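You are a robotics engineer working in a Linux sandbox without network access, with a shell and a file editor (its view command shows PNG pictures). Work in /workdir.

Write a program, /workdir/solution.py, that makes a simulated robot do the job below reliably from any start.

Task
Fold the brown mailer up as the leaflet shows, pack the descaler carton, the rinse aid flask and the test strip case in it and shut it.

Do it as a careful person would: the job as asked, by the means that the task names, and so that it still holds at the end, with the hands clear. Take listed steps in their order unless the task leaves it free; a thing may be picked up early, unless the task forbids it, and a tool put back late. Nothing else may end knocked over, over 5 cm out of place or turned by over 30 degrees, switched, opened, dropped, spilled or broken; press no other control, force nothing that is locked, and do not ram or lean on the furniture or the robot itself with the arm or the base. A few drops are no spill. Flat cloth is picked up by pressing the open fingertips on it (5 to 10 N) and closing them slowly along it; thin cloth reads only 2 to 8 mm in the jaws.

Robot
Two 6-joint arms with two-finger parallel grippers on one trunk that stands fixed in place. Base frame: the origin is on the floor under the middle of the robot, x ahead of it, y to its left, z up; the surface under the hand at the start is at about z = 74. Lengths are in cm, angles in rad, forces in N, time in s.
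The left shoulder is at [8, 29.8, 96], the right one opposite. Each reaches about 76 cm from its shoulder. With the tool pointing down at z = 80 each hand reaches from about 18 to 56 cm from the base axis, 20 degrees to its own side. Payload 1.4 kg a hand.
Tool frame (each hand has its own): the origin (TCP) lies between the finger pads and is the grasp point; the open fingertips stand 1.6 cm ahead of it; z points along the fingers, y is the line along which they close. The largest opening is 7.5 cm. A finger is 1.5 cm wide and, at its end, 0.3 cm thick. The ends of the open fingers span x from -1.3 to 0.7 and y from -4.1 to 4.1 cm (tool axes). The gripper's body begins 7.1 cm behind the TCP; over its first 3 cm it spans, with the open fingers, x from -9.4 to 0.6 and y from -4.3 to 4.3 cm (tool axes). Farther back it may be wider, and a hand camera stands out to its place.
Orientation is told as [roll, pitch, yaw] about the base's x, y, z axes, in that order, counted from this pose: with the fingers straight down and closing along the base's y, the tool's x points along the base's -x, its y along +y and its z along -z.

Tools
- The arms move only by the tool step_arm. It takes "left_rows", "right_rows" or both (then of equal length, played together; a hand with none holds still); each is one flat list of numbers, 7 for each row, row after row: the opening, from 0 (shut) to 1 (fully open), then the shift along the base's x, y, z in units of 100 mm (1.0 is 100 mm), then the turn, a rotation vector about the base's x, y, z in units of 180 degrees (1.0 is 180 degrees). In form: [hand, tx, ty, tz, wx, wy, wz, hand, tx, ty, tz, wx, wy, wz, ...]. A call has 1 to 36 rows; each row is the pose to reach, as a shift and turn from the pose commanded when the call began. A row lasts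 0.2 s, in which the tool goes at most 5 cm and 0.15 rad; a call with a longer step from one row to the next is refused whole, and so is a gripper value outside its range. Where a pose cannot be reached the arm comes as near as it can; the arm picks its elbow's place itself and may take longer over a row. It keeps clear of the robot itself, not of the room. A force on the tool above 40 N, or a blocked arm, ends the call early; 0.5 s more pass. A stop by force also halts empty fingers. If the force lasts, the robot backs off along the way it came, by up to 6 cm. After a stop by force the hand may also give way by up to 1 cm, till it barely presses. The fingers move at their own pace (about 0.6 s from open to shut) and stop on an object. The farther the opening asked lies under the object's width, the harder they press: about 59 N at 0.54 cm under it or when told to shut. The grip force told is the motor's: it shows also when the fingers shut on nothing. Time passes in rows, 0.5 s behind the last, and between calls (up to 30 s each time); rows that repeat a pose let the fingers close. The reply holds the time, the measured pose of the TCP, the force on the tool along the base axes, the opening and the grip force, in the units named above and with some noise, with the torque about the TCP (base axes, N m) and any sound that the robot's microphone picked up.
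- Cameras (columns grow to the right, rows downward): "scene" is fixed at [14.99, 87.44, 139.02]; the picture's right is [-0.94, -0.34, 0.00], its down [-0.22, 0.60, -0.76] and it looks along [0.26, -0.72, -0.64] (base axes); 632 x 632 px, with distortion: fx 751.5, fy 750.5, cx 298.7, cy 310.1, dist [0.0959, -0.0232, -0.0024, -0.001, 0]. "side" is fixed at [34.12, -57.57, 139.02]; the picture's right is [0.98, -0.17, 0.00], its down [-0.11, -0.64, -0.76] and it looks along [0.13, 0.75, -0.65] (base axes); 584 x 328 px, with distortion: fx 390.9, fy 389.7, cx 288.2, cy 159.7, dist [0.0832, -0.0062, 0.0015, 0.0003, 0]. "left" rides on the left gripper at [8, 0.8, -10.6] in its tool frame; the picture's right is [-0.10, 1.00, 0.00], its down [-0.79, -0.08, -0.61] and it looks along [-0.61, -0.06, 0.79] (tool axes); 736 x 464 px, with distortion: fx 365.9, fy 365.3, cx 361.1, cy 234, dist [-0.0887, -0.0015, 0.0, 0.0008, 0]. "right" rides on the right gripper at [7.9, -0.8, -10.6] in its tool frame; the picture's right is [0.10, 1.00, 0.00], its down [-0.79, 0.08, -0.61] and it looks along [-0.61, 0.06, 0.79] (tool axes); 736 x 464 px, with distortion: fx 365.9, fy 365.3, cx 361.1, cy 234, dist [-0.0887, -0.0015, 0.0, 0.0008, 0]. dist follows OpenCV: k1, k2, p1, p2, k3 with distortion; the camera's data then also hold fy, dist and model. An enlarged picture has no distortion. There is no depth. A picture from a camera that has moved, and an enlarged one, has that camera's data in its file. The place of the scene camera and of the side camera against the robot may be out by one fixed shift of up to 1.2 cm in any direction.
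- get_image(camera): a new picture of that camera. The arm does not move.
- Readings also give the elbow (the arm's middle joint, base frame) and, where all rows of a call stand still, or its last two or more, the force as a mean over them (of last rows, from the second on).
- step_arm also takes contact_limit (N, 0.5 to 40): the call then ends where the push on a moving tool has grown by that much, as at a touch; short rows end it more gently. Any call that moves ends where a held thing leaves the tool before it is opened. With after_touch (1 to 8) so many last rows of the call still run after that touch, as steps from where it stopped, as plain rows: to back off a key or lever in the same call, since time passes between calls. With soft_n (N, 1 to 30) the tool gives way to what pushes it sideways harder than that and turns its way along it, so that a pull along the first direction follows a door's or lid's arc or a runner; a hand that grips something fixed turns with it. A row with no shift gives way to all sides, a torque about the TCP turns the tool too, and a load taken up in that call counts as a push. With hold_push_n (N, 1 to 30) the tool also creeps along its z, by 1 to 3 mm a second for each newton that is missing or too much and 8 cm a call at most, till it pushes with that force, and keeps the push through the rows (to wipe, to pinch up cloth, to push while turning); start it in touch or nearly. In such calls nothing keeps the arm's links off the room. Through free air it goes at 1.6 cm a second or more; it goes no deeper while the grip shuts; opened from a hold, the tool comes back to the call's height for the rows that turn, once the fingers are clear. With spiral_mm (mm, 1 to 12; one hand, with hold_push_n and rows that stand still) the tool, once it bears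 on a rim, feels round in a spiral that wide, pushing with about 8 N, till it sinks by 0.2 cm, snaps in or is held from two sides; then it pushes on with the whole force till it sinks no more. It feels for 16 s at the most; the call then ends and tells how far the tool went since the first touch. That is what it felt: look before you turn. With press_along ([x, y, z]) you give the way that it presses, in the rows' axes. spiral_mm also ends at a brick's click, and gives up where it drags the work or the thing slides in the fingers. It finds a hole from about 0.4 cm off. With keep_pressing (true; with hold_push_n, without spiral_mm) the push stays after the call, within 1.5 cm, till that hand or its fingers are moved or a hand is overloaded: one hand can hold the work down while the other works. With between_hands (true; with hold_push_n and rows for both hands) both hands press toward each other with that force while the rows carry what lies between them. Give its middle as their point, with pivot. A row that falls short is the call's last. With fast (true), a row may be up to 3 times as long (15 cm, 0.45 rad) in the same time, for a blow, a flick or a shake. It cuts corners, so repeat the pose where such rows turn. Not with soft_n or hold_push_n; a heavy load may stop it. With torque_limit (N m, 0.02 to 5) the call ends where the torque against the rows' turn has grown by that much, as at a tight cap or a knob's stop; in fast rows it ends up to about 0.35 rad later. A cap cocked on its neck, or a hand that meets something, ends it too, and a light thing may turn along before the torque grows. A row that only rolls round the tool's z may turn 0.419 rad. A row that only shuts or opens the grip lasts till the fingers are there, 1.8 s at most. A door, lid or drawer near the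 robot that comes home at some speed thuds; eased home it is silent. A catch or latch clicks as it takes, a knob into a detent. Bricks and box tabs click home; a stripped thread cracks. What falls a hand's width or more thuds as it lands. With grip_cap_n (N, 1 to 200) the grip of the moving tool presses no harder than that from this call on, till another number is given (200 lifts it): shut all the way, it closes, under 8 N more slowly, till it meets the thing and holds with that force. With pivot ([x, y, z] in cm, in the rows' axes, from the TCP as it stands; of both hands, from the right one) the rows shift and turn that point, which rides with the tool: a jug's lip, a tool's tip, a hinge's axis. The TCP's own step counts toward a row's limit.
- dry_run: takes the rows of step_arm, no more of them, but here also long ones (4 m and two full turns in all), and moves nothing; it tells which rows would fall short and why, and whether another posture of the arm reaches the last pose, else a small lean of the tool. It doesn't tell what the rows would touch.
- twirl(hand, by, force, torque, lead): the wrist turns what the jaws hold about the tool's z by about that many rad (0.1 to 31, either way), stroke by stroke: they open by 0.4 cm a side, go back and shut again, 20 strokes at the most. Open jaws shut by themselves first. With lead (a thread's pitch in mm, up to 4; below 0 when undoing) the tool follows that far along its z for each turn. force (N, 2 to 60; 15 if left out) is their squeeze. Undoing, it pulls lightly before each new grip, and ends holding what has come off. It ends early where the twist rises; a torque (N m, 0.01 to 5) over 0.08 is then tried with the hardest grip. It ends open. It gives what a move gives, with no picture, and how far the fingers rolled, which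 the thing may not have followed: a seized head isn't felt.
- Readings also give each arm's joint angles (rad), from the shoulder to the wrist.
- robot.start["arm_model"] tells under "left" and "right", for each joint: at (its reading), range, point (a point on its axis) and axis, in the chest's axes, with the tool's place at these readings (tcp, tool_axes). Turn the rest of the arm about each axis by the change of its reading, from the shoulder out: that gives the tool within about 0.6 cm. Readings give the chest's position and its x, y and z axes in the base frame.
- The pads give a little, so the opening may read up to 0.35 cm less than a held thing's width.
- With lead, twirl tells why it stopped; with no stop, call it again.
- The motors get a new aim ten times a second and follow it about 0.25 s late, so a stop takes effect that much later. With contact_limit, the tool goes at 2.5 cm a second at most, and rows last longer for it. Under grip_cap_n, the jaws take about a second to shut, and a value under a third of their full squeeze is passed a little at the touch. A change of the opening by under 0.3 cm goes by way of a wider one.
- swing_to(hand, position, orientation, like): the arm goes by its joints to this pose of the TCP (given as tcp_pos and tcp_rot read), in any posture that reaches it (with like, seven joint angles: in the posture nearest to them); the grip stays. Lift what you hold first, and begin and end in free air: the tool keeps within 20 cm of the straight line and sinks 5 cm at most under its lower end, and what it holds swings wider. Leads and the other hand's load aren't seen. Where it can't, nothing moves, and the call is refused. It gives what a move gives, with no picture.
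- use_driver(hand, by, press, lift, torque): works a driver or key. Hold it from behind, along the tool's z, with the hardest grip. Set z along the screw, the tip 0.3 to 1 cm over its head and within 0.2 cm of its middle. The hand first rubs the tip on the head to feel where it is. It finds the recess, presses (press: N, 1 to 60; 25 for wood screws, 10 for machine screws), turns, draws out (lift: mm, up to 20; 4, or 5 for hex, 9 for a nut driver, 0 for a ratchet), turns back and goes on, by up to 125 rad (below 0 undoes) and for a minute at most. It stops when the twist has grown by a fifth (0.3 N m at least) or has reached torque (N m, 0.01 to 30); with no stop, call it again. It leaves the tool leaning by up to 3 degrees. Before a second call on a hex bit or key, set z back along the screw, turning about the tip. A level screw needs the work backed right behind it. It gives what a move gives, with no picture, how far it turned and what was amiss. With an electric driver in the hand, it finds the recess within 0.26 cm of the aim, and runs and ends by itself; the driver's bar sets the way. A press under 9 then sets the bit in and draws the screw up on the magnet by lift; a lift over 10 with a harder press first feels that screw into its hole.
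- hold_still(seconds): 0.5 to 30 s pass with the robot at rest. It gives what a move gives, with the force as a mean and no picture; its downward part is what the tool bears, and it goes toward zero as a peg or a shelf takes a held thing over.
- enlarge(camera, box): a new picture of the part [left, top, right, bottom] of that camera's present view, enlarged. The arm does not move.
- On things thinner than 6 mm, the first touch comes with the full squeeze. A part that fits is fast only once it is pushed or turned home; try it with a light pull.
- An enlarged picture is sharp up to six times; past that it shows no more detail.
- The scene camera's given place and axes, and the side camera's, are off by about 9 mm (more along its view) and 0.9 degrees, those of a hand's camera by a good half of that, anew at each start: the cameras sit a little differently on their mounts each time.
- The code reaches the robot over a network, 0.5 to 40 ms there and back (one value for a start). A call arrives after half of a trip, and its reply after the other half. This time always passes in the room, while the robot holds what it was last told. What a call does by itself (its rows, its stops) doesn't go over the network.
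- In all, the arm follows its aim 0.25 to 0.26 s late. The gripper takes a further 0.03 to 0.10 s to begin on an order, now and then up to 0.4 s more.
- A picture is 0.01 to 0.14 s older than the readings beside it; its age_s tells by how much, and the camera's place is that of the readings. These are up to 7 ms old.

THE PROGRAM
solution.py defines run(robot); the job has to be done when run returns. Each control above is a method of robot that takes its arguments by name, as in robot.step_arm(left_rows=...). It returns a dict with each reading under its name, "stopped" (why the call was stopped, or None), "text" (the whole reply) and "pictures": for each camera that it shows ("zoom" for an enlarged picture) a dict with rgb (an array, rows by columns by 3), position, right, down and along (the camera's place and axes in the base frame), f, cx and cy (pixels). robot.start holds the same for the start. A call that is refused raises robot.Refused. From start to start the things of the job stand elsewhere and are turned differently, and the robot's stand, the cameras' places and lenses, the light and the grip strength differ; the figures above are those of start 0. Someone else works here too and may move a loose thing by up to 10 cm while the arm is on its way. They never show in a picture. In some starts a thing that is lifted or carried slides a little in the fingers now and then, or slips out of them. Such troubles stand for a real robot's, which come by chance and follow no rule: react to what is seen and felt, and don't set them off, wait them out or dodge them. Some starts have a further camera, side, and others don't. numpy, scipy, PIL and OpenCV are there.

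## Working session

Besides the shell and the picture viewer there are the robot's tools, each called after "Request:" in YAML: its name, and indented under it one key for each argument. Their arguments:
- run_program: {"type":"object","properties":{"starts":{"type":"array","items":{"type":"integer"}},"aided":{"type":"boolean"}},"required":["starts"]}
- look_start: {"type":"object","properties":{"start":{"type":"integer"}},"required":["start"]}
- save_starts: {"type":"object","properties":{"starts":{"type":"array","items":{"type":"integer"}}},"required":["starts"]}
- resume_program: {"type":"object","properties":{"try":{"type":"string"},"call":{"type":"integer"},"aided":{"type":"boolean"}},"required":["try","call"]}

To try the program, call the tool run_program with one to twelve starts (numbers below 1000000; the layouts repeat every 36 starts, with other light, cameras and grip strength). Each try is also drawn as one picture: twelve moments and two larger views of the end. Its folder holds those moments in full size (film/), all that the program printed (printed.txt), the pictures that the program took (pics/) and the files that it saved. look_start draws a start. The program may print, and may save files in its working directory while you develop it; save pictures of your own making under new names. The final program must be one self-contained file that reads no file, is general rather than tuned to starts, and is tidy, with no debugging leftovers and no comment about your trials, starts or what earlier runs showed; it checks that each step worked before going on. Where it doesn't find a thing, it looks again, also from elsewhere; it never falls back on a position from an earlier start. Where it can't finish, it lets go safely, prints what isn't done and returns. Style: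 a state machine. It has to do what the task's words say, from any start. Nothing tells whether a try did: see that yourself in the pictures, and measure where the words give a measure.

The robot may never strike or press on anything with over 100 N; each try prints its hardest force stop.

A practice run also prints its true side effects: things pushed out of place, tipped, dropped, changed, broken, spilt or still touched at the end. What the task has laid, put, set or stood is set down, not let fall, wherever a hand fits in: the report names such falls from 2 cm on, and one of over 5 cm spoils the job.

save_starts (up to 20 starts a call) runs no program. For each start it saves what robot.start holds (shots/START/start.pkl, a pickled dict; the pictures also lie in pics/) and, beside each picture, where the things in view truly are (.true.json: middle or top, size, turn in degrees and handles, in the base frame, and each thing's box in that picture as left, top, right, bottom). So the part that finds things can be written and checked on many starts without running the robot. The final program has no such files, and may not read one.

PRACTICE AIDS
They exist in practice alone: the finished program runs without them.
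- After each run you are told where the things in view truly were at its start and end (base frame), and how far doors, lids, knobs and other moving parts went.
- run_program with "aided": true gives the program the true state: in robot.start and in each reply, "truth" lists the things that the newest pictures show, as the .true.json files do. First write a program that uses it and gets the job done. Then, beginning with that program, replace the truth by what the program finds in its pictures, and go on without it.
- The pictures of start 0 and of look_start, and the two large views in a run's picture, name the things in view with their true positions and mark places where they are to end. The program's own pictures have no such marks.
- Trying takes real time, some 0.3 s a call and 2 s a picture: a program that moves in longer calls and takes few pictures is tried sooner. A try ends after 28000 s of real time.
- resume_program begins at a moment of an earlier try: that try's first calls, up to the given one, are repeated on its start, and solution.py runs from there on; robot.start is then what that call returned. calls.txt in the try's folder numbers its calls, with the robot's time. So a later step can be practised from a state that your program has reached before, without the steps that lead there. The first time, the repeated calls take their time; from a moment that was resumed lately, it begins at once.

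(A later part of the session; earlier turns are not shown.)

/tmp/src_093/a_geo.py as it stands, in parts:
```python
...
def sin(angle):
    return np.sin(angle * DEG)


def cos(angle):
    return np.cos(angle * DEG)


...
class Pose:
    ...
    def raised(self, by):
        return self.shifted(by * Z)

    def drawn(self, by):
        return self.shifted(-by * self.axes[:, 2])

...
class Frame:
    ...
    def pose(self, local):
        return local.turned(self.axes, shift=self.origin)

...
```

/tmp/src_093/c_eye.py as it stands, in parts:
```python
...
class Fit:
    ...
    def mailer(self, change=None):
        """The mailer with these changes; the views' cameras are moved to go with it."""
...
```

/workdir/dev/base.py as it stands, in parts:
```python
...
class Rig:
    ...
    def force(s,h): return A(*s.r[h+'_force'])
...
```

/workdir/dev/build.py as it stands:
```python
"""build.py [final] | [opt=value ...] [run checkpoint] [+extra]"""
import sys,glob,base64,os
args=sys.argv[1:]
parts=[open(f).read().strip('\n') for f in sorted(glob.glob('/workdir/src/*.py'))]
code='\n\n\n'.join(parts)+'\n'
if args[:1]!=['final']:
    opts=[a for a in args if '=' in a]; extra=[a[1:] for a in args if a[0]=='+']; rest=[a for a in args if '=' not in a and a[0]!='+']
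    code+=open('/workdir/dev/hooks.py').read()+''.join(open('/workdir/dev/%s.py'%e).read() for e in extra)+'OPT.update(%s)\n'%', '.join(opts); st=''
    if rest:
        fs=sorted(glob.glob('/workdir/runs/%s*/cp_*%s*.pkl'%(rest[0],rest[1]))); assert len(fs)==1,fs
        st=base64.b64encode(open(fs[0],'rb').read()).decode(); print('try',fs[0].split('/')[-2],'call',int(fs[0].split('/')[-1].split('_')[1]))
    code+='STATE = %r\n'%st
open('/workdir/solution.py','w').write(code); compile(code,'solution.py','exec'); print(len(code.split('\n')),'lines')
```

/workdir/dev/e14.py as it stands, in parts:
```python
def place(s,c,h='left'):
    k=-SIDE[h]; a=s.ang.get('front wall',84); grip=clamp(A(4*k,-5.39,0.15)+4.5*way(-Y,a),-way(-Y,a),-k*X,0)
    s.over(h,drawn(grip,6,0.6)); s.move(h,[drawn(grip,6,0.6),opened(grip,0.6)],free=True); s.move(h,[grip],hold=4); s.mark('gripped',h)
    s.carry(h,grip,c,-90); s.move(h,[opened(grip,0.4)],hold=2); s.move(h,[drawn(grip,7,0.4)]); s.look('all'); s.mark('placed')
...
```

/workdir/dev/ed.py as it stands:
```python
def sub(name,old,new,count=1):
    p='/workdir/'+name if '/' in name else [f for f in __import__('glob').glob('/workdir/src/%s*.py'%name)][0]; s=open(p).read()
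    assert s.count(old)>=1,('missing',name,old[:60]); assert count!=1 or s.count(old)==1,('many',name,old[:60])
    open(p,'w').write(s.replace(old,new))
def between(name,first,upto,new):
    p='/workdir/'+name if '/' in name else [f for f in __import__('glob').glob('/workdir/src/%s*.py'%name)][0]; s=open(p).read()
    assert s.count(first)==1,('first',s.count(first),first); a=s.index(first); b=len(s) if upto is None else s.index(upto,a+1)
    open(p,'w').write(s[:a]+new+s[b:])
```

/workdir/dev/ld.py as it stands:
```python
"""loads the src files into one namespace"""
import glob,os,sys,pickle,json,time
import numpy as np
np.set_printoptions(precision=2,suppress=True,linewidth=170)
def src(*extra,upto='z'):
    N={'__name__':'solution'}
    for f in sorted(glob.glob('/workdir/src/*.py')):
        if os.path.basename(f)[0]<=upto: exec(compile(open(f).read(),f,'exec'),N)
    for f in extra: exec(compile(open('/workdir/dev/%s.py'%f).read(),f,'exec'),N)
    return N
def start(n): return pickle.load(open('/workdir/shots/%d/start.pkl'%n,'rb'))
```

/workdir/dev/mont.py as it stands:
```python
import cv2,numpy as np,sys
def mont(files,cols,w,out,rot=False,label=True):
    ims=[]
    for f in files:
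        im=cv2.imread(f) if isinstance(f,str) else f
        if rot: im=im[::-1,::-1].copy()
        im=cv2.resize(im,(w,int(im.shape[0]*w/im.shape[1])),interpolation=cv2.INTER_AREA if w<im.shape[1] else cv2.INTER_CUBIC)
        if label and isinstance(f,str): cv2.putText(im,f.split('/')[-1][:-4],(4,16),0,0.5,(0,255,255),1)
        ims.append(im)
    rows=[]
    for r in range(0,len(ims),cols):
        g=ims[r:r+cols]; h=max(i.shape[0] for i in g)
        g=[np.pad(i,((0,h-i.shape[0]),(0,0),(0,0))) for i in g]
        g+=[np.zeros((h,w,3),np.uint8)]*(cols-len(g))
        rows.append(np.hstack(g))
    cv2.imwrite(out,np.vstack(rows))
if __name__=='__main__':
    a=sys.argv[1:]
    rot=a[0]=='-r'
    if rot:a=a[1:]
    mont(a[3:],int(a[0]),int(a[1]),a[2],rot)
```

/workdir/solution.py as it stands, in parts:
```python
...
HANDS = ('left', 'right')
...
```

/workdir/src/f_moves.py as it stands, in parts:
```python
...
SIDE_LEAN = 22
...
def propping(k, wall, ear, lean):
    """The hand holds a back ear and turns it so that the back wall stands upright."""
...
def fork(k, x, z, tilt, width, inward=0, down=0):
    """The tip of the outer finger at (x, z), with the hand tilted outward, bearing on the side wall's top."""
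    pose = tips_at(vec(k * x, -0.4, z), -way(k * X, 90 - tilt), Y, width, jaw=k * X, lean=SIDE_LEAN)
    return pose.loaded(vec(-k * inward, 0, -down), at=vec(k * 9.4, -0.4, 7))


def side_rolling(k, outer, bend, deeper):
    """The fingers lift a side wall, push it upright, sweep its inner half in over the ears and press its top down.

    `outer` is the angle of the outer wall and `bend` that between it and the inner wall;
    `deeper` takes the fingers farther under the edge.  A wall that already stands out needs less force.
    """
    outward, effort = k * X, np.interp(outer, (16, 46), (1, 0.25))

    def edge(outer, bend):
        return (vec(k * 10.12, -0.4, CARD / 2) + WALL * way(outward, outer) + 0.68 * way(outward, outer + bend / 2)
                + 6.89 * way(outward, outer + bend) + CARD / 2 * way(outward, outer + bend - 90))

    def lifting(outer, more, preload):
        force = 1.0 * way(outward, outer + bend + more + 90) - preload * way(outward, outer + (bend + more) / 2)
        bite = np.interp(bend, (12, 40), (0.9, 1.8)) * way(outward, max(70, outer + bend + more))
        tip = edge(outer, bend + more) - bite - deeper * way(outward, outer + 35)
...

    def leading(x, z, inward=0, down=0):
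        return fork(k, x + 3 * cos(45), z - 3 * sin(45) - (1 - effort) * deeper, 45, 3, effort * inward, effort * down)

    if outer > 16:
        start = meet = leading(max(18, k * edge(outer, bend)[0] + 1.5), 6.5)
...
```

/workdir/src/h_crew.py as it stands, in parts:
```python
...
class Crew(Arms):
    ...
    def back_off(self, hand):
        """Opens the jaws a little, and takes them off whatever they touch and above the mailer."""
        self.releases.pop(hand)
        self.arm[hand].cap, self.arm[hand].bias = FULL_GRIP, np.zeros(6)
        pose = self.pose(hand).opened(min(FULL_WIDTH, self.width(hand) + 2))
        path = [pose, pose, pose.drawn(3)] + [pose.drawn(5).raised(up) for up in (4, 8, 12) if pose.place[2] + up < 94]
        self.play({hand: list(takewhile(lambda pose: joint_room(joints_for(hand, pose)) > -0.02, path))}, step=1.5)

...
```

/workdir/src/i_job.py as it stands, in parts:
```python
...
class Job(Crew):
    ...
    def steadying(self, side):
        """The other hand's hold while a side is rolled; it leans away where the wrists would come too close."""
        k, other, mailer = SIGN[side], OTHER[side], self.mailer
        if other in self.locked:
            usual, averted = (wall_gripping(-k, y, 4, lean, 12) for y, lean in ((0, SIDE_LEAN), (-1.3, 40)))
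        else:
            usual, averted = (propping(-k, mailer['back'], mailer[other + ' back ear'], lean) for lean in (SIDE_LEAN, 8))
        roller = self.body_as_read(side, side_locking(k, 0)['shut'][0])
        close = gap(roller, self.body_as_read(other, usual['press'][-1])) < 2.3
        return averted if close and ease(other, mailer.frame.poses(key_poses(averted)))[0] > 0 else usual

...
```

Request:
resume_program:
  try: "093_start136"
  call: 389
  aided: true

```text
start 136: the program ran to its end; ended at 838 s after 118 calls; force stops 0; side effects: kit box left back ear is still touched; picture: runs/099_start136/film.png
truly, at the start (base frame, cm): brown mailer middle [37.6, 10.0, 74.1], turned -92.0 degrees; descaler carton middle [26.6, -11.8, 74.9], turned -90.0 degrees; brown mailer inside top [38.0, 10.0, 74.3], turned -92.0 degrees; rinse aid flask middle [56.4, 36.2, 75.0], turned -105.0 degrees; test strip case middle [46.9, -11.3, 74.8], turned 122.0 degrees; brown mailer left front ear middle [29.2, 22.1, 74.1], turned to -0.0 degrees (shut 90.0, open 0.0); brown mailer left outer wall middle [38.0, 23.3, 74.1], turned to -0.0 degrees (shut 90.0, open 0.0); brown mailer left wall top middle [38.1, 27.0, 74.1], turned to 0.0 degrees (shut 90.0, open 0.0); brown mailer left inner wall middle [38.2, 30.8, 74.1], turned to 0.0 degrees (shut 90.0, open 0.0); brown mailer front wall middle [28.8, 10.2, 74.1], turned to 0.0 degrees (shut 90.0, open 0.0); brown mailer left back ear middle [46.6, 21.6, 74.1], turned to 0.0 degrees (shut 90.0, open 0.0); brown mailer back wall middle [46.5, 9.7, 74.1], turned to -0.0 degrees (shut 90.0, open 0.0); brown mailer right front ear middle [28.6, -1.7, 74.1], turned to -0.0 degrees (shut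 90.0, open 0.0); brown mailer right wall top middle [37.1, -7.1, 74.1], turned to 0.0 degrees (shut 90.0, open 0.0); brown mailer right inner wall middle [37.0, -10.8, 74.1], turned to 0.0 degrees (shut 90.0, open 0.0); brown mailer right outer wall middle [37.2, -3.3, 74.1], turned to -0.0 degrees (shut 90.0, open 0.0)
truly, at the end (base frame, cm): brown mailer middle [41.1, -1.4, 74.3], turned -83.0 degrees; descaler carton middle [26.6, -11.8, 74.9], turned -90.0 degrees; brown mailer inside top [41.5, -1.3, 74.4], turned -83.0 degrees; rinse aid flask middle [56.4, 36.2, 75.0], turned -105.0 degrees; test strip case middle [54.3, -22.2, 74.8], turned 179.0 degrees; brown mailer left front ear middle [36.6, 8.4, 77.8], turned to 72.3 degrees (shut 90.0, open 0.0); brown mailer left back ear middle [43.1, 8.8, 77.7], turned to 82.0 degrees (shut 90.0, open 0.0); brown mailer left outer wall middle [39.5, 11.7, 75.4], turned to 17.1 degrees (shut 90.0, open 0.0); brown mailer left inner wall middle [39.2, 14.8, 80.5], turned to 22.7 degrees (shut 90.0, open 0.0); brown mailer left wall top middle [39.1, 15.0, 76.8], turned to 55.8 degrees (shut 90.0, open 0.0); brown mailer left lid wing middle [50.6, 8.0, 84.3], turned to 100.7 degrees (shut 90.0, open 0.0); brown mailer front wall middle [35.6, -2.1, 77.7], turned to 86.9 degrees (shut 90.0, open 0.0); brown mailer back wall middle [46.6, -0.7, 77.7], turned to 88.0 degrees (shut 90.0, open 0.0); brown mailer lid middle [52.0, -0.1, 81.7], turned to -81.4 degrees (shut 90.0, open 0.0); brown mailer right inner wall middle [42.3, -10.5, 77.8], turned to 94.2 degrees (shut 90.0, open 0.0); brown mailer right wall top middle [42.4, -10.9, 81.1], turned to 85.2 degrees (shut 90.0, open 0.0)
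truly, parts that move: brown mailer left front ear turns from 90 (shut) to 0 (open) degrees: -0 at the start, -0 to 90.6 on the way, 72.3 at the end; brown mailer left outer wall turns from 90 (shut) to 0 (open) degrees: -0 at the start, -0 to 90.3 on the way, 17.1 at the end; brown mailer left wall top turns from 90 (shut) to 0 (open) degrees: 0 at the start, 0 to 100.3 on the way, 55.8 at the end; brown mailer left inner wall turns from 90 (shut) to 0 (open) degrees: 0 at the start, 0 to 54.8 on the way, 22.7 at the end; brown mailer front wall turns from 90 (shut) to 0 (open) degrees: 0 at the start, 0 to 86.9 on the way, 86.9 at the end; brown mailer left back ear turns from 90 (shut) to 0 (open) degrees: 0 at the start, 0 to 90.1 on the way, 82 at the end; brown mailer back wall turns from 90 (shut) to 0 (open) degrees: -0 at the start, -0 to 88.2 on the way, 88 at the end; brown mailer right front ear turns from 90 (shut) to 0 (open) degrees: -0 at the start, -0 to 89.8 on the way, 89.5 at the end
resume_roll: cut short
roll left: the left inner wall does not go down
carry: the left hand has missed the card
halted calls
resum@700 ! roll.l@721 ! carry@766 carry@796 ! carry@820 end t838
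```

```bash
cd /workdir && cp keep_093.py solution.py; cut -c1-200 runs/099_start136/log.txt | grep -v descend | tail -n +16 | head -90
```

```text
  51 t 721 STATE roll left
  52 t 726    go_over>reach:347 r e[-0.2  0.2  0.4] F[-0. -0.  2.] w2.97 | 
  55 t 726   look begin>approach:347  (39.2 -1.3 -89) F87 B87 L-81 lfe90 lbe91 lw101 lo49 lt32 li55 rfe88 rbe88 rw96 ro90 rt81 ri98 cpu 0.1
  55 t 726        off (-0.40 -0.13 1.6) lt-27 li31 rt-3   | 
  61 t 731    settle r e[ 0.  0. -0.] F[ 2. -2.  0.] w2.97 | 
  62 t 732    hold>shut_on:347 r e[-0.1 -0.1 -0.1] F[ 1. -3.  1.] w0.91 | 
  63 t 733    roll>hold:347 r e[0.  0.2 0.1] F[ 1. -3. 11.] w0.91 | 
  64 t 736    go_over>reach:352 l e[-0.3  0.8  0.7] F[ 0. -0.  2.] w3.02 | 
  67 t 736   look begin>approach:352  (39.2 -1.2 -89) F87 B87 L-80 lfe90 lbe91 lw101 lo47 lt33 li56 rfe88 rbe88 rw96 ro90 rt81 ri98 cpu 0.1
  67 t 736        off (-0.71 -0.09 1.8) lo-3 lt-26 li31 rt-3   | 
  76 t 744    settle l e[-0.1  0.  -0.3] F[-0. -0. -0.] w3.02 | 
  77 t 745    roll:354 l e[-0.2  0.1 -0.3] F[ 0. -1. -2.] w3.02 | 
  78 t 745    roll:355 l e[-0.2  0.1  0.1] F[ 1.  0. -3.] w3.02 | 
  79 t 747    roll:355 l e[-0.3  0.4 -0.2] F[-0.  3. -1.] w3.02 | 
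  80 t 748    roll:355 l e[-0.4  0.5 -0.1] F[-1. -0. -2.] w3.02 | lo53
  81 t 749    roll:355 l e[-0.9  0.5 -0.8] F[-2. -1.  3.] w3.00 | lo80 lt80
  82 t 750    roll:355 l e[-0.9  0.5 -1.3] F[-3. -3.  5.] w3.00 | lo86 lt78
  83 t 750    roll:355 l e[-1.   0.3 -1.6] F[-2. -2.  6.] w2.98 | lo89 lt85
  84 t 751    roll:355 l e[-1.3 -0.  -1.9] F[-0. -2.  9.] w2.92 | lt97 li28
  85 t 752    roll:355 l e[-1.4  0.2 -2.4] F[-6. -5. 23.] w2.89 | 
  85 t 752 SETBACK
  85 t 752 STATE recover
  86 t 756    recover>back_off:105 l e[-0.  -0.2  0.2] F[ 1. -0. -2.] w4.88 | lt59 li25
  87 t 759    recover>back_off:105 r e[ 0.3 -0.1  0. ] F[ 0.  2. -2.] w2.88 | lo50 mailer[37.6, -2.1, 74.1] y-98 t0
  87 t 759 STATE inspect
  88 t 762    park_both>park:121 r e[-0.2  0.1  0.2] F[-1. -1. -2.] w7.49 | 
  89 t 766    park_both>park:121 l e[-0.2  0.4 -0.2] F[ 0. -0. -2.] w7.48 | 
  92 t 766   look inspect:123  (37.5 -1.4 -96) F84 B87 L-81 lfe90 lbe91 lw101 lo47 lt31 li57 rfe87 rbe87 rw96 ro90 rt80 ri98 cpu 1.1
  92 t 766        off (-0.64 -0.19 1.6) lo-3 lt-27 li32 rt-5 ri3   | 
  92 t 766 STATE carry
  93 t 771    go_over>reach:300 l e[-0.   1.4 -0. ] F[-1. -2.  0.] w3.02 | 
  94 t 772    go_over>reach:302 l e[-0.   1.3  0.6] F[-2. -2. -0.] w3.02 | 
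  97 t 772   look begin>approach:302  (37.4 -1.8 -97) F84 B86 L-80 lfe89 lbe90 lw101 lo49 lt30 li54 rfe87 rbe87 rw96 ro90 rt80 ri98 cpu 0.1
  97 t 772        off (-0.29 -0.24 1.5) B-2 lt-29 li30 rt-5 ri4   | 
 102 t 778    settle l e[0.1 0.2 0.3] F[-1. -3.  0.] w2.98 | lfe52 lo7 lt89 mailer[37.7, -6.4, 74.1] y-102 t0
 103 t 779    carry>shut_on:303 l e[-0.   0.2  0.3] F[-1. -2.  0.] w0.19 | lfe70 lbe88 lo5 lt61 li24 mailer[38.4, -10.1, 74.2] y-98 t0
 104 t 780    carry:308 l e[-0.4  0.  -0.2] F[-1. -1.  1.] w0.22 | lo10 lt56 mailer[41.2, -8.8, 74.2] y-92 t0
 108 t 784    settle l e[-0.2  0.   0.1] F[-1. -4.  2.] w0.22 | lo7
 109 t 786    carry>let_go:311 l e[-0.2 -0.3 -0.2] F[-0.  0. -1.] w3.02 | lo16
 109 t 786 STATE inspect
 110 t 790    park_both>park:121 l e[ 0.3  0.2 -0.7] F[0. 3. 1.] w7.45 | 
 113 t 790   look inspect:123 FAILED (39.5 0.0 -90) F84 B86 L-80 lfe89 lbe90 lw101 lo49 lt30 li54 rfe87 rbe87 rw96 ro90 rt80 ri98 cpu 0.4
 113 t 790        off (-8.64 -2.00 2.0) F-3 lfe18 lo33 lt-26 li32 rt-5 ri4 BAD  | 
 114 t 793    inspect>park:125 l e[ 0.7 -0.5  0.3] F[ 3. -2. -2.] w7.45 | 
 115 t 796    inspect>park:125 r e[-0.2  0.1 -0.1] F[-2. -1. -2.] w7.49 | 
 118 t 796   look inspect:126  (39.8 -7.7 -89) F84 B85 L-80 lfe89 lbe90 lw101 lo49 lt30 li54 rfe87 rbe87 rw96 ro90 rt80 ri98 cpu 0.3
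 118 t 796        off (-0.94 -1.39 3.1) F-3 B-3 lfe18 lo33 lt-26 li32 rt-5 ri4 BAD  | 
 118 t 796 STATE carry
 119 t 801    go_over>reach:300 l e[ 0.3  0.9 -0.5] F[-3. -2. -0.] w3.01 | 
 120 t 804    carry>park:301 r e[-0.2 -0.2 -0.4] F[1. 1. 2.] w7.49 | 
 121 t 805    go_over>reach:302 l e[ 0.4  0.8 -0.6] F[-2. -2. -0.] w3.01 | 
 124 t 805   look begin>approach:302 FAILED (39.8 -7.7 -89) F84 B85 L-80 lfe89 lbe90 lw101 lo49 lt30 li54 rfe87 rbe87 rw96 ro90 rt80 ri98 cpu 0.2
 124 t 805        off (-0.94 -1.39 3.1) F-3 B-3 lfe18 lo33 lt-26 li32 rt-5 ri4 BAD  | 
 127 t 805   look begin>approach:302  (40.8 -8.1 -90) F87 B86 L-80 lfe89 lbe91 lw102 lo49 lt30 li54 rfe87 rbe87 rw96 ro90 rt80 ri98 cpu 0.1
 127 t 805        off (-0.61 -0.47 2.4) lfe18 lbe2 lo33 lt-26 li32 rfe-3 rt-5 ri4 BAD  | 
 132 t 811    settle l e[-0.4 -0.4 -1.1] F[-4. -3. -0.] w3.01 | lfe81
 133 t 812    carry>shut_on:303 l e[-0.2 -0.1 -0. ] F[-3. -3.  1.] w0.00 | 
 133 t 812 SETBACK
 133 t 812 STATE recover
 134 t 816    recover>back_off:105 l e[-0.2 -0.5 -0.4] F[-3. -3. -2.] w1.99 | lfe72 lbe74
 134 t 816 STATE inspect
 135 t 820    park_both>park:121 l e[ 0.3  0.5 -0.9] F[1. 3. 2.] w7.50 | 
 138 t 820   look inspect:123  (41.2 -7.7 -90) F87 B86 L-79 lfe89 lbe90 lw101 lo16 lt28 li53 rfe87 rbe87 rw96 ro89 rt80 ri98 cpu 0.7
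 138 t 820        off (-0.87 -0.06 1.8) lfe16 lbe16 lt-27 li30 rfe-3 rt-5 ri4 BAD  | 
 138 t 820 STATE carry
 139 t 824    go_over>reach:300 l e[0.2 0.7 0.3] F[-3. -2. -0.] w3.02 | 
 140 t 826    go_over>reach:302 l e[0.2 0.4 0.3] F[-3. -3. -0.] w3.02 | 
 143 t 826   look begin>approach:302  (41.3 -7.9 -90) F87 B87 L-79 lfe89 lbe90 lw100 lo16 lt28 li53 rfe87 rbe87 rw96 ro90 rt81 ri99 cpu 0.2
 143 t 826        off (-0.68 0.12 1.5) L2 lfe17 lbe16 lt-27 li30 rfe-3 rt-4 ri5 BAD  | 
 148 t 831    settle l e[0.2 0.2 0.2] F[-1. -2.  2.] w3.02 | 
 149 t 832    carry>shut_on:303 l e[0.1 0.3 0.2] F[-2. -2.  1.] w0.17 | lbe85 mailer[42.1, -8.9, 74.2] y-87 t0
 150 t 835    carry:308 l e[-0.1 -0.1 -0.8] F[1. 0. 0.] w0.20 | lbe82 mailer[41.5, -1.6, 75.3] y-83 t0
 154 t 838    settle l e[0.2 0.2 0.2] F[-0. -1.  0.] w0.20 | mailer[41.1, -1.4, 74.3] y-83 t1
 154 t 838 END resum@700 ! roll.l@721 ! carry@766 carry@796 ! carry@820
```

```bash
cd /workdir && grep -n "^def gripping" -A10 src/f_moves.py; sed -n 138,165p src/g_plan.py; sim/run - <<'E'
from ed import *
sub('f','''    `deeper` takes the fingers farther under the edge.  A wall that already stands out needs less force.
    """
    outward, effort = k * X, np.interp(outer, (16, 46), (1, 0.25))
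''','''    `deeper` takes the fingers farther under the edge.  A wall that has been rolled before is met lower and more gently.
    """
    outward, creased = k * X, np.interp(bend, (50, 80), (0, 1))
    effort = 1 - 0.6 * creased
''')
sub('f','''    def leading(x, z, inward=0, down=0):
        return fork(k, x + 3 * cos(45), z - 3 * sin(45) - (1 - effort) * deeper, 45, 3, effort * inward, effort * down)
''','''    def leading(x, z, inward=0, down=0):
        sink = creased * np.interp(x, (7.9, 9.3, 12, 15), (0.3, 1.0, 1.4, 0.6)) * (0.8 + deeper / 2)
        return fork(k, x + 3 * cos(45), z - 3 * sin(45) - sink, 45, 3, effort * inward, effort * down)
''')
sub('i','''            usual, averted = (propping(-k, mailer['back'], mailer[other + ' back ear'], lean) for lean in (SIDE_LEAN, 8))''',
'''            ear = mailer[other + ' back ear']
            usual, averted = (propping(-k, mailer['back'], ear, lean) for lean in (SIDE_LEAN, 8))''')
sub('h','''        path = [pose, pose, pose.drawn(3)] + [pose.drawn(5).raised(up) for up in (4, 8, 12) if pose.place[2] + up < 94]
''','''        path = [pose] * 4 + [pose.drawn(3)] + [pose.drawn(5).raised(up) for up in (4, 8, 12) if pose.place[2] + up < 94]
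''')
E
python3 dev/build.py stop=\'pack\' calls=112 cut=1 "state=('resume_roll',)" "fine=['roll']" 096_start136 0036_shift +at389; awk 'length>120' src/*.py
```

```text
109:def gripping(point, fingers, tail, lean, width=4.0):
110-    """The jaws come down on either side of a standing panel and shut on it."""
111-    grip = tips_at(point, fingers, tail, lean=lean)
112-    return {'over': [grip.drawn(6.5).opened(width)], 'down': [grip.opened(width)], 'shut': [grip],
113-            'leave': [grip, grip.opened(3), grip.opened(3), grip.drawn(6.5).opened(3)]}
114-
115-
116-def flap_gripping(mailer, flap, along, angle, end, lean):
117-    """The jaws near the edge of a flap, as if it stood at this angle; the tail points to one end of its crease."""
118-    hinge, outward, length, _ = FLAPS[flap]
119-    local, i, across = mailer.moved(Frame(0, 0, 0)), INDEX[flap], cross(Z, outward)

def handles(mailer):
    """The grips by which the mailer may be carried, each with its cost and the panels that it may touch."""
    if mailer['right outer'] > 80:
        for hand, side, lean in product(HANDS, HANDS, (0, 15, 30)):
            move = wall_gripping(SIGN[side], 0, 4.4, lean, 0)
            yield (hand, move, abs(lean - 15) / 60), [name for name in NAMES if side in name]
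        return
    for flap in [flap for flap in HANDLES if mailer[flap] > 65]:
        ways = product((-4, 4), [mailer[flap]]) if flap == 'front' else product([0], (mailer[flap], 90))
        for hand, (along, angle), end, lean in product(HANDS, ways, (1, -1), (0, 15, 30, -15)):
            move = flap_gripping(mailer, flap, along, angle, end, lean)
            yield (hand, move, abs(lean) / 60 + 0.3 * (flap != 'front')), [flap, 'lid']


def plan_carrying(mailer, frames):
    """The grip that carries the mailer farthest along the frames, those that it passes, and the panel that it takes."""
    plans = []
    for option, skip in handles(mailer):
        passed = list(takewhile(bool, (ranked([option], frame, mailer.moved(frame), skip) for frame in frames)))
        if len(passed) > 1:
            swept = np.vstack([choices[0].swept for choices in passed[::3] + passed[-1:]])
            score = min(choices[0].score for choices in passed)
            plans.append((Choice(score, *option[:2], swept), frames[:len(passed)], skip[0]))
    return best(sorted(plans, key=lambda plan: -len(plan[1]) - 3 * plan[0].score), 'move the mailer')


def plan_lid(mailer, make, what):
try 096_start136 call 36
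2820 lines
```

Request:
resume_program:
  try: "093_start136"
  call: 389
  aided: true

```text
start 136: the program ran to its end; ended at 791 s after 72 calls; force stops 0; side effects: none; picture: runs/100_start136/film.png
truly, at the start (base frame, cm): brown mailer middle [37.6, 10.0, 74.1], turned -92.0 degrees; descaler carton middle [26.6, -11.8, 74.9], turned -90.0 degrees; brown mailer inside top [38.0, 10.0, 74.3], turned -92.0 degrees; rinse aid flask middle [56.4, 36.2, 75.0], turned -105.0 degrees; test strip case middle [46.9, -11.3, 74.8], turned 122.0 degrees; brown mailer left front ear middle [29.2, 22.1, 74.1], turned to -0.0 degrees (shut 90.0, open 0.0); brown mailer left outer wall middle [38.0, 23.3, 74.1], turned to -0.0 degrees (shut 90.0, open 0.0); brown mailer left wall top middle [38.1, 27.0, 74.1], turned to 0.0 degrees (shut 90.0, open 0.0); brown mailer left inner wall middle [38.2, 30.8, 74.1], turned to 0.0 degrees (shut 90.0, open 0.0); brown mailer front wall middle [28.8, 10.2, 74.1], turned to 0.0 degrees (shut 90.0, open 0.0); brown mailer left back ear middle [46.6, 21.6, 74.1], turned to 0.0 degrees (shut 90.0, open 0.0); brown mailer back wall middle [46.5, 9.7, 74.1], turned to -0.0 degrees (shut 90.0, open 0.0); brown mailer right front ear middle [28.6, -1.7, 74.1], turned to -0.0 degrees (shut 90.0, open 0.0); brown mailer right wall top middle [37.1, -7.1, 74.1], turned to 0.0 degrees (shut 90.0, open 0.0); brown mailer right inner wall middle [37.0, -10.8, 74.1], turned to 0.0 degrees (shut 90.0, open 0.0); brown mailer right outer wall middle [37.2, -3.3, 74.1], turned to -0.0 degrees (shut 90.0, open 0.0)
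truly, at the end (base frame, cm): brown mailer middle [39.6, -2.1, 74.1], turned -92.0 degrees; descaler carton middle [26.6, -11.8, 74.9], turned -90.0 degrees; brown mailer inside top [40.0, -2.2, 74.3], turned -92.0 degrees; rinse aid flask middle [56.4, 36.2, 75.0], turned -105.0 degrees; test strip case middle [54.3, -22.2, 74.8], turned 179.0 degrees; brown mailer right wall top middle [39.3, -11.7, 81.1], turned to 84.3 degrees (shut 90.0, open 0.0); brown mailer left wall top middle [40.0, 7.4, 81.1], turned to 82.8 degrees (shut 90.0, open 0.0); brown mailer right front ear middle [36.1, -11.6, 77.6], turned to 89.5 degrees (shut 90.0, open 0.0); brown mailer right outer wall middle [39.3, -12.0, 77.6], turned to 89.6 degrees (shut 90.0, open 0.0); brown mailer right inner wall middle [39.4, -11.3, 77.7], turned to 95.1 degrees (shut 90.0, open 0.0); brown mailer left front ear middle [36.7, 7.5, 77.6], turned to 89.5 degrees (shut 90.0, open 0.0); brown mailer right back ear middle [42.5, -11.8, 77.6], turned to 89.5 degrees (shut 90.0, open 0.0); brown mailer left outer wall middle [40.0, 7.7, 77.6], turned to 89.6 degrees (shut 90.0, open 0.0); brown mailer right lid wing middle [50.1, -11.0, 84.1], turned to 94.8 degrees (shut 90.0, open 0.0); brown mailer left inner wall middle [39.9, 7.0, 77.7], turned to 96.6 degrees (shut 90.0, open 0.0); brown mailer left back ear middle [43.1, 7.3, 77.6], turned to 89.5 degrees (shut 90.0, open 0.0)
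truly, parts that move: brown mailer left front ear turns from 90 (shut) to 0 (open) degrees: -0 at the start, -0 to 90.1 on the way, 89.5 at the end; brown mailer left outer wall turns from 90 (shut) to 0 (open) degrees: -0 at the start, -0 to 90.4 on the way, 89.6 at the end; brown mailer left wall top turns from 90 (shut) to 0 (open) degrees: 0 at the start, 0 to 100.3 on the way, 82.8 at the end; brown mailer left inner wall turns from 90 (shut) to 0 (open) degrees: 0 at the start, 0 to 110.4 on the way, 96.6 at the end; brown mailer front wall turns from 90 (shut) to 0 (open) degrees: 0 at the start, 0 to 86.2 on the way, 86.1 at the end; brown mailer left back ear turns from 90 (shut) to 0 (open) degrees: 0 at the start, 0 to 90 on the way, 89.5 at the end; brown mailer back wall turns from 90 (shut) to 0 (open) degrees: -0 at the start, -0 to 88.2 on the way, 86.8 at the end; brown mailer right front ear turns from 90 (shut) to 0 (open) degrees: -0 at the start, -0 to 89.8 on the way, 89.5 at the end
resume_roll: cut short
halted ('pack', 'descaler carton')
resum@700 ! roll.l@722 end t791
```

```bash
cd /workdir && cp keep_093.py solution.py; cut -c1-200 runs/100_start136/log.txt | grep -v descend | tail -n +8 | head -70
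```

```text
  44 t 707 STATE recover
  45 t 710    recover>back_off:107 l e[ 0.  -0.2  0.3] F[-1.  0. -2.] w5.22 | L-81 lt59 li26 rw95
  46 t 715    recover>back_off:107 r e[ 0.2 -0.3  0.1] F[-0.  0. -1.] w2.85 | lw101 lo50 rt84 ri96 mailer[39.3, -1.7, 74.1] y-91 t0
  46 t 715 STATE inspect
  47 t 718    park_both>park:123 r e[ 0.1 -0.1  0.1] F[-1.  1.  1.] w7.50 | 
  48 t 722    park_both>park:123 l e[-0.  -0.1 -0.3] F[ 1.  2. -0.] w7.48 | 
  51 t 722   look inspect:125  (39.2 -0.9 -90) F86 B87 L-80 lfe90 lbe90 lw101 lo48 lt33 li57 rfe90 rbe89 rw94 ro90 rt81 ri98 cpu 1.2
  51 t 722        off (-0.79 -0.15 0.9) lo-3 lt-26 li31 rt-3   | 
  51 t 722 STATE roll left
  52 t 726    go_over>reach:349 r e[-0.2  0.1  0.4] F[0. 1. 2.] w2.96 | 
  55 t 726   look begin>approach:349  (39.1 -1.2 -89) F87 B87 L-81 lfe90 lbe91 lw101 lo49 lt32 li56 rfe88 rbe88 rw95 ro90 rt81 ri98 cpu 0.1
  55 t 726        off (-0.51 -0.17 1.6) lt-27 li30 rt-3   | 
  62 t 732    settle r e[ 0.1  0.1 -0. ] F[ 2. -0.  0.] w2.96 | 
  63 t 734    hold>shut_on:349 r e[-0.1 -0.  -0.1] F[-1. -1.  1.] w0.88 | 
  64 t 735    roll>hold:349 r e[-0.   0.2  0.2] F[-1. -1.  8.] w0.88 | 
  65 t 738    go_over>reach:354 l e[0.  0.7 0.7] F[-0.  1.  2.] w3.00 | 
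  68 t 738   look begin>approach:354  (39.4 -1.2 -90) F87 B87 L-80 lfe90 lbe91 lw101 lo49 lt32 li55 rfe88 rbe88 rw96 ro90 rt81 ri98 cpu 0.1
  68 t 738        off (-0.59 -0.00 1.4) lbe2 lt-27 li30 rt-3   | 
  77 t 745    settle l e[-0.1 -0.1 -0.4] F[-0.  1.  0.] w3.00 | 
  78 t 746    roll:356 l e[-0.3  0.  -0.3] F[-1.  1.  1.] w3.00 | 
  79 t 747    roll:357 l e[-0.3  0.2  0.1] F[-0.  1. -1.] w3.00 | 
  80 t 748    roll:357 l e[-0.7  0.4 -0.4] F[-1.  3. -2.] w3.00 | 
  81 t 750    roll:357 l e[-0.7  0.4 -0.6] F[-1.  1. -0.] w3.00 | lo62
  82 t 751    roll:357 l e[-0.5  0.5 -0.5] F[-0. -0. -2.] w3.02 | lo82
  83 t 752    roll:357 l e[-0.4  0.7 -0.5] F[-2. -3.  2.] w3.02 | lo88
  84 t 753    roll:357 l e[-0.1  0.8  0.2] F[-3. -3.  4.] w3.03 | lo90 lt69
  85 t 754    roll:357 l e[-0.1  0.8  0.4] F[-2. -1.  4.] w3.03 | lt83 li30
  86 t 754    roll:357 l e[-0.1  1.1  0.6] F[0. 0. 9.] w3.05 | lo89 lt98 li38
  87 t 756    roll:360 l e[-0.1  1.2  0.3] F[-4. -3. 20.] w3.22 | 
  88 t 762    wait 6 | li40
  89 t 765    roll:362 l e[-0.3  0.8 -0.5] F[-3. -3.  2.] w3.15 | lo90 lt99 li56
  90 t 766    roll>lock:363 l e[-0.6  0.4 -0.6] F[-4. -0.  7.] w0.97 | lt70 li110 mailer[39.6, -2.2, 74.2] y-92 t1
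  91 t 767    roll>lock:363 l e[-0.5  0.5 -0.5] F[-2. -1. 11.] w1.04 | lt72 li109
  92 t 768    ** heard: click, click
  92 t 768    roll>lock:363 l e[-0.6  0.5 -1.1] F[-1. -3. 21.] w1.04 | lt80 li101
  93 t 770    roll>lock:363 l e[-0.5  0.4 -1.3] F[-0. -2. 11.] w1.00 | 
  94 t 770    roll>lock:363 l e[-0.5  0.4 -1.3] F[-1. -2. 12.] w1.00 | 
  95 t 772    roll>lock:363 l e[-0.5  0.4 -0.3] F[-1. -1.  3.] w1.04 | 
  96 t 773    roll>lock:363 l e[-0.4  0.4 -0.3] F[ 2. -0.  1.] w1.28 | lt82 li99
  97 t 774    roll>lock:363 l e[-0.3  0.4 -0.3] F[0. 0. 2.] w1.50 | 
  98 t 775    roll>lock:363 l e[-0.2  0.4 -0.2] F[ 1. -0.  1.] w1.70 | 
  99 t 777    roll>lock:363 l e[-0.2  0.4 -0.3] F[-1. -0.  1.] w1.90 | li97
 100 t 778    roll>lock:363 l e[-0.2  0.4 -0.3] F[-1.  1.  1.] w2.10 | 
 101 t 779    roll>lock:363 l e[-0.2  0.4 -0.3] F[0. 1. 1.] w2.33 | 
 102 t 781    roll>lock:363 l e[-0.2 -0.2 -0.3] F[ 0.  0. -1.] w2.81 | 
 103 t 784    roll>let_go:366 r e[ 0.4 -0.1 -0. ] F[-1.  3. -1.] w2.96 | 
 103 t 784 STATE inspect
 104 t 787    park_both>park:123 l e[-0.  -0.  -0.5] F[1. 2. 1.] w7.48 | 
 105 t 791    park_both>park:123 r e[-0.2  0.1 -0. ] F[-1. -1. -2.] w7.45 | 
 108 t 791   look inspect:125  (39.6 -1.4 -90) F86 B85 L-79 lfe89 lbe91 lw101 lo89 lt79 li98 rfe87 rbe87 rw94 ro89 rt81 ri98 cpu 0.6
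 108 t 791        off (-0.74 -0.04 1.5) lt-4 rt-4 ri3   | 
 108 t 791 END resum@700 ! roll.l@722
```

```bash
cd /workdir && sim/run - <<'E'
from ed import *
sub('g','''    if mailer['right outer'] > 80:
        for hand, side, lean in product(HANDS, HANDS, (0, 15, 30)):
''','''    sides = [side for side in HANDS if mailer[side + ' outer'] > 80]
    if sides:
        for hand, side, lean in product(HANDS, sides, (0, 15, 30)):
''')
E
(timeout 400 sim/run dev/ideal.py 3 20 2>&1 | tail -4 | cut -c1-400); python3 dev/build.py final; awk 'length>120' solution.py | wc -l; ls runs/093_start143/pics/*.png | tail -22 | tr '\n' ' '; sim/run dev/mont.py 4 480 view/m143.png $(ls runs/093_start143/pics/*.png | tail -24 | head -12)
```

```text
3 surve shift.raf shift.dc shift.tsc F carry RW LW crank carry SIDES pack.dc pack.raf pack.tsc LID t844 cpu10 | OK; 
20 surve F carry RW LW crank SIDES pack.dc pack.raf pack.tsc pack.tsc shift.tsc drag.tsc pack.tsc LID t769 cpu9 | OK; 
2575 lines
0
runs/093_start143/pics/516_left.png runs/093_start143/pics/517_right.png runs/093_start143/pics/519_left.png runs/093_start143/pics/525_left.png runs/093_start143/pics/540_left.png runs/093_start143/pics/542_left.png runs/093_start143/pics/543_right.png runs/093_start143/pics/545_right.png runs/093_start143/pics/547_right.png runs/093_start143/pics/564_right.png runs/093_start143/pics/566_left.png runs/093_start143/pics/567_right.png runs/093_start143/pics/570_right.png runs/093_start143/pics/582_left.png runs/093_start143/pics/583_right.png runs/093_start143/pics/585_left.png runs/093_start143/pics/594_left.png runs/093_start143/pics/595_right.png runs/093_start143/pics/597_right.png runs/093_start143/pics/604_left.png runs/093_start143/pics/630_left.png runs/093_start143/pics/631_right.png 
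```

View /workdir/view/m143.png

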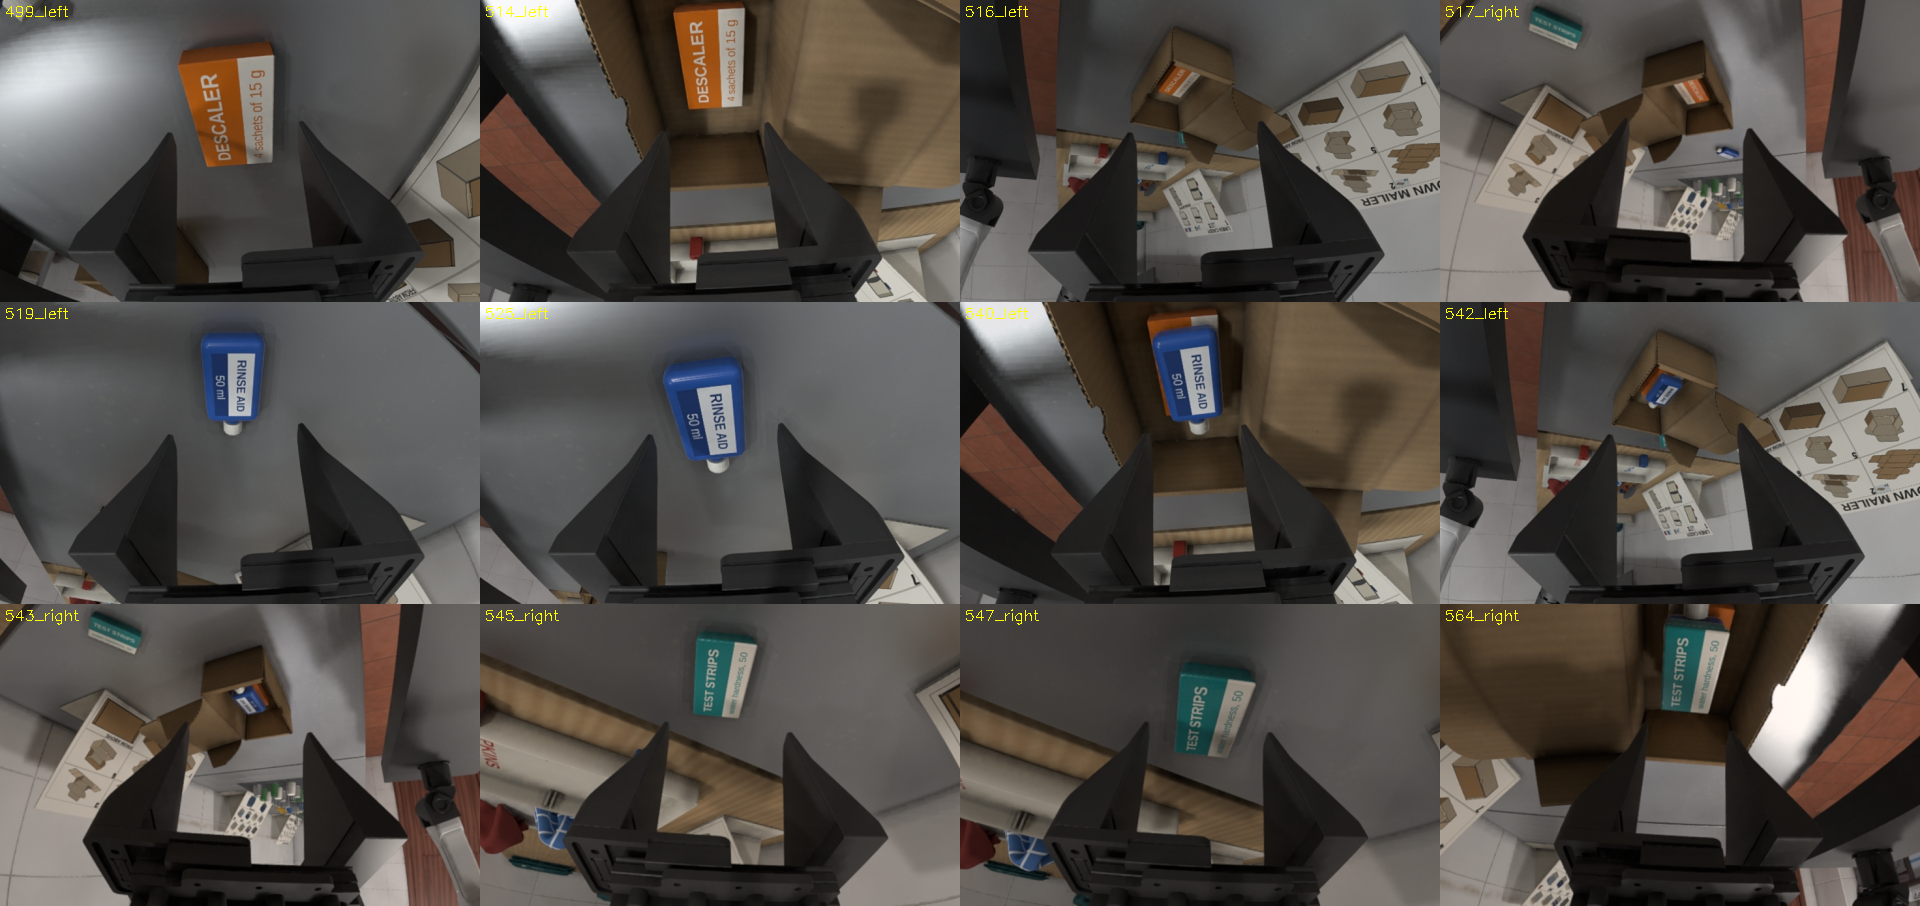

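```bash
cd /workdir && cp solution.py keep_101.py; rm -rf /tmp/src_101; cp -r src /tmp/src_101; grep -c "dev harness" solution.py
```

```text
0
```

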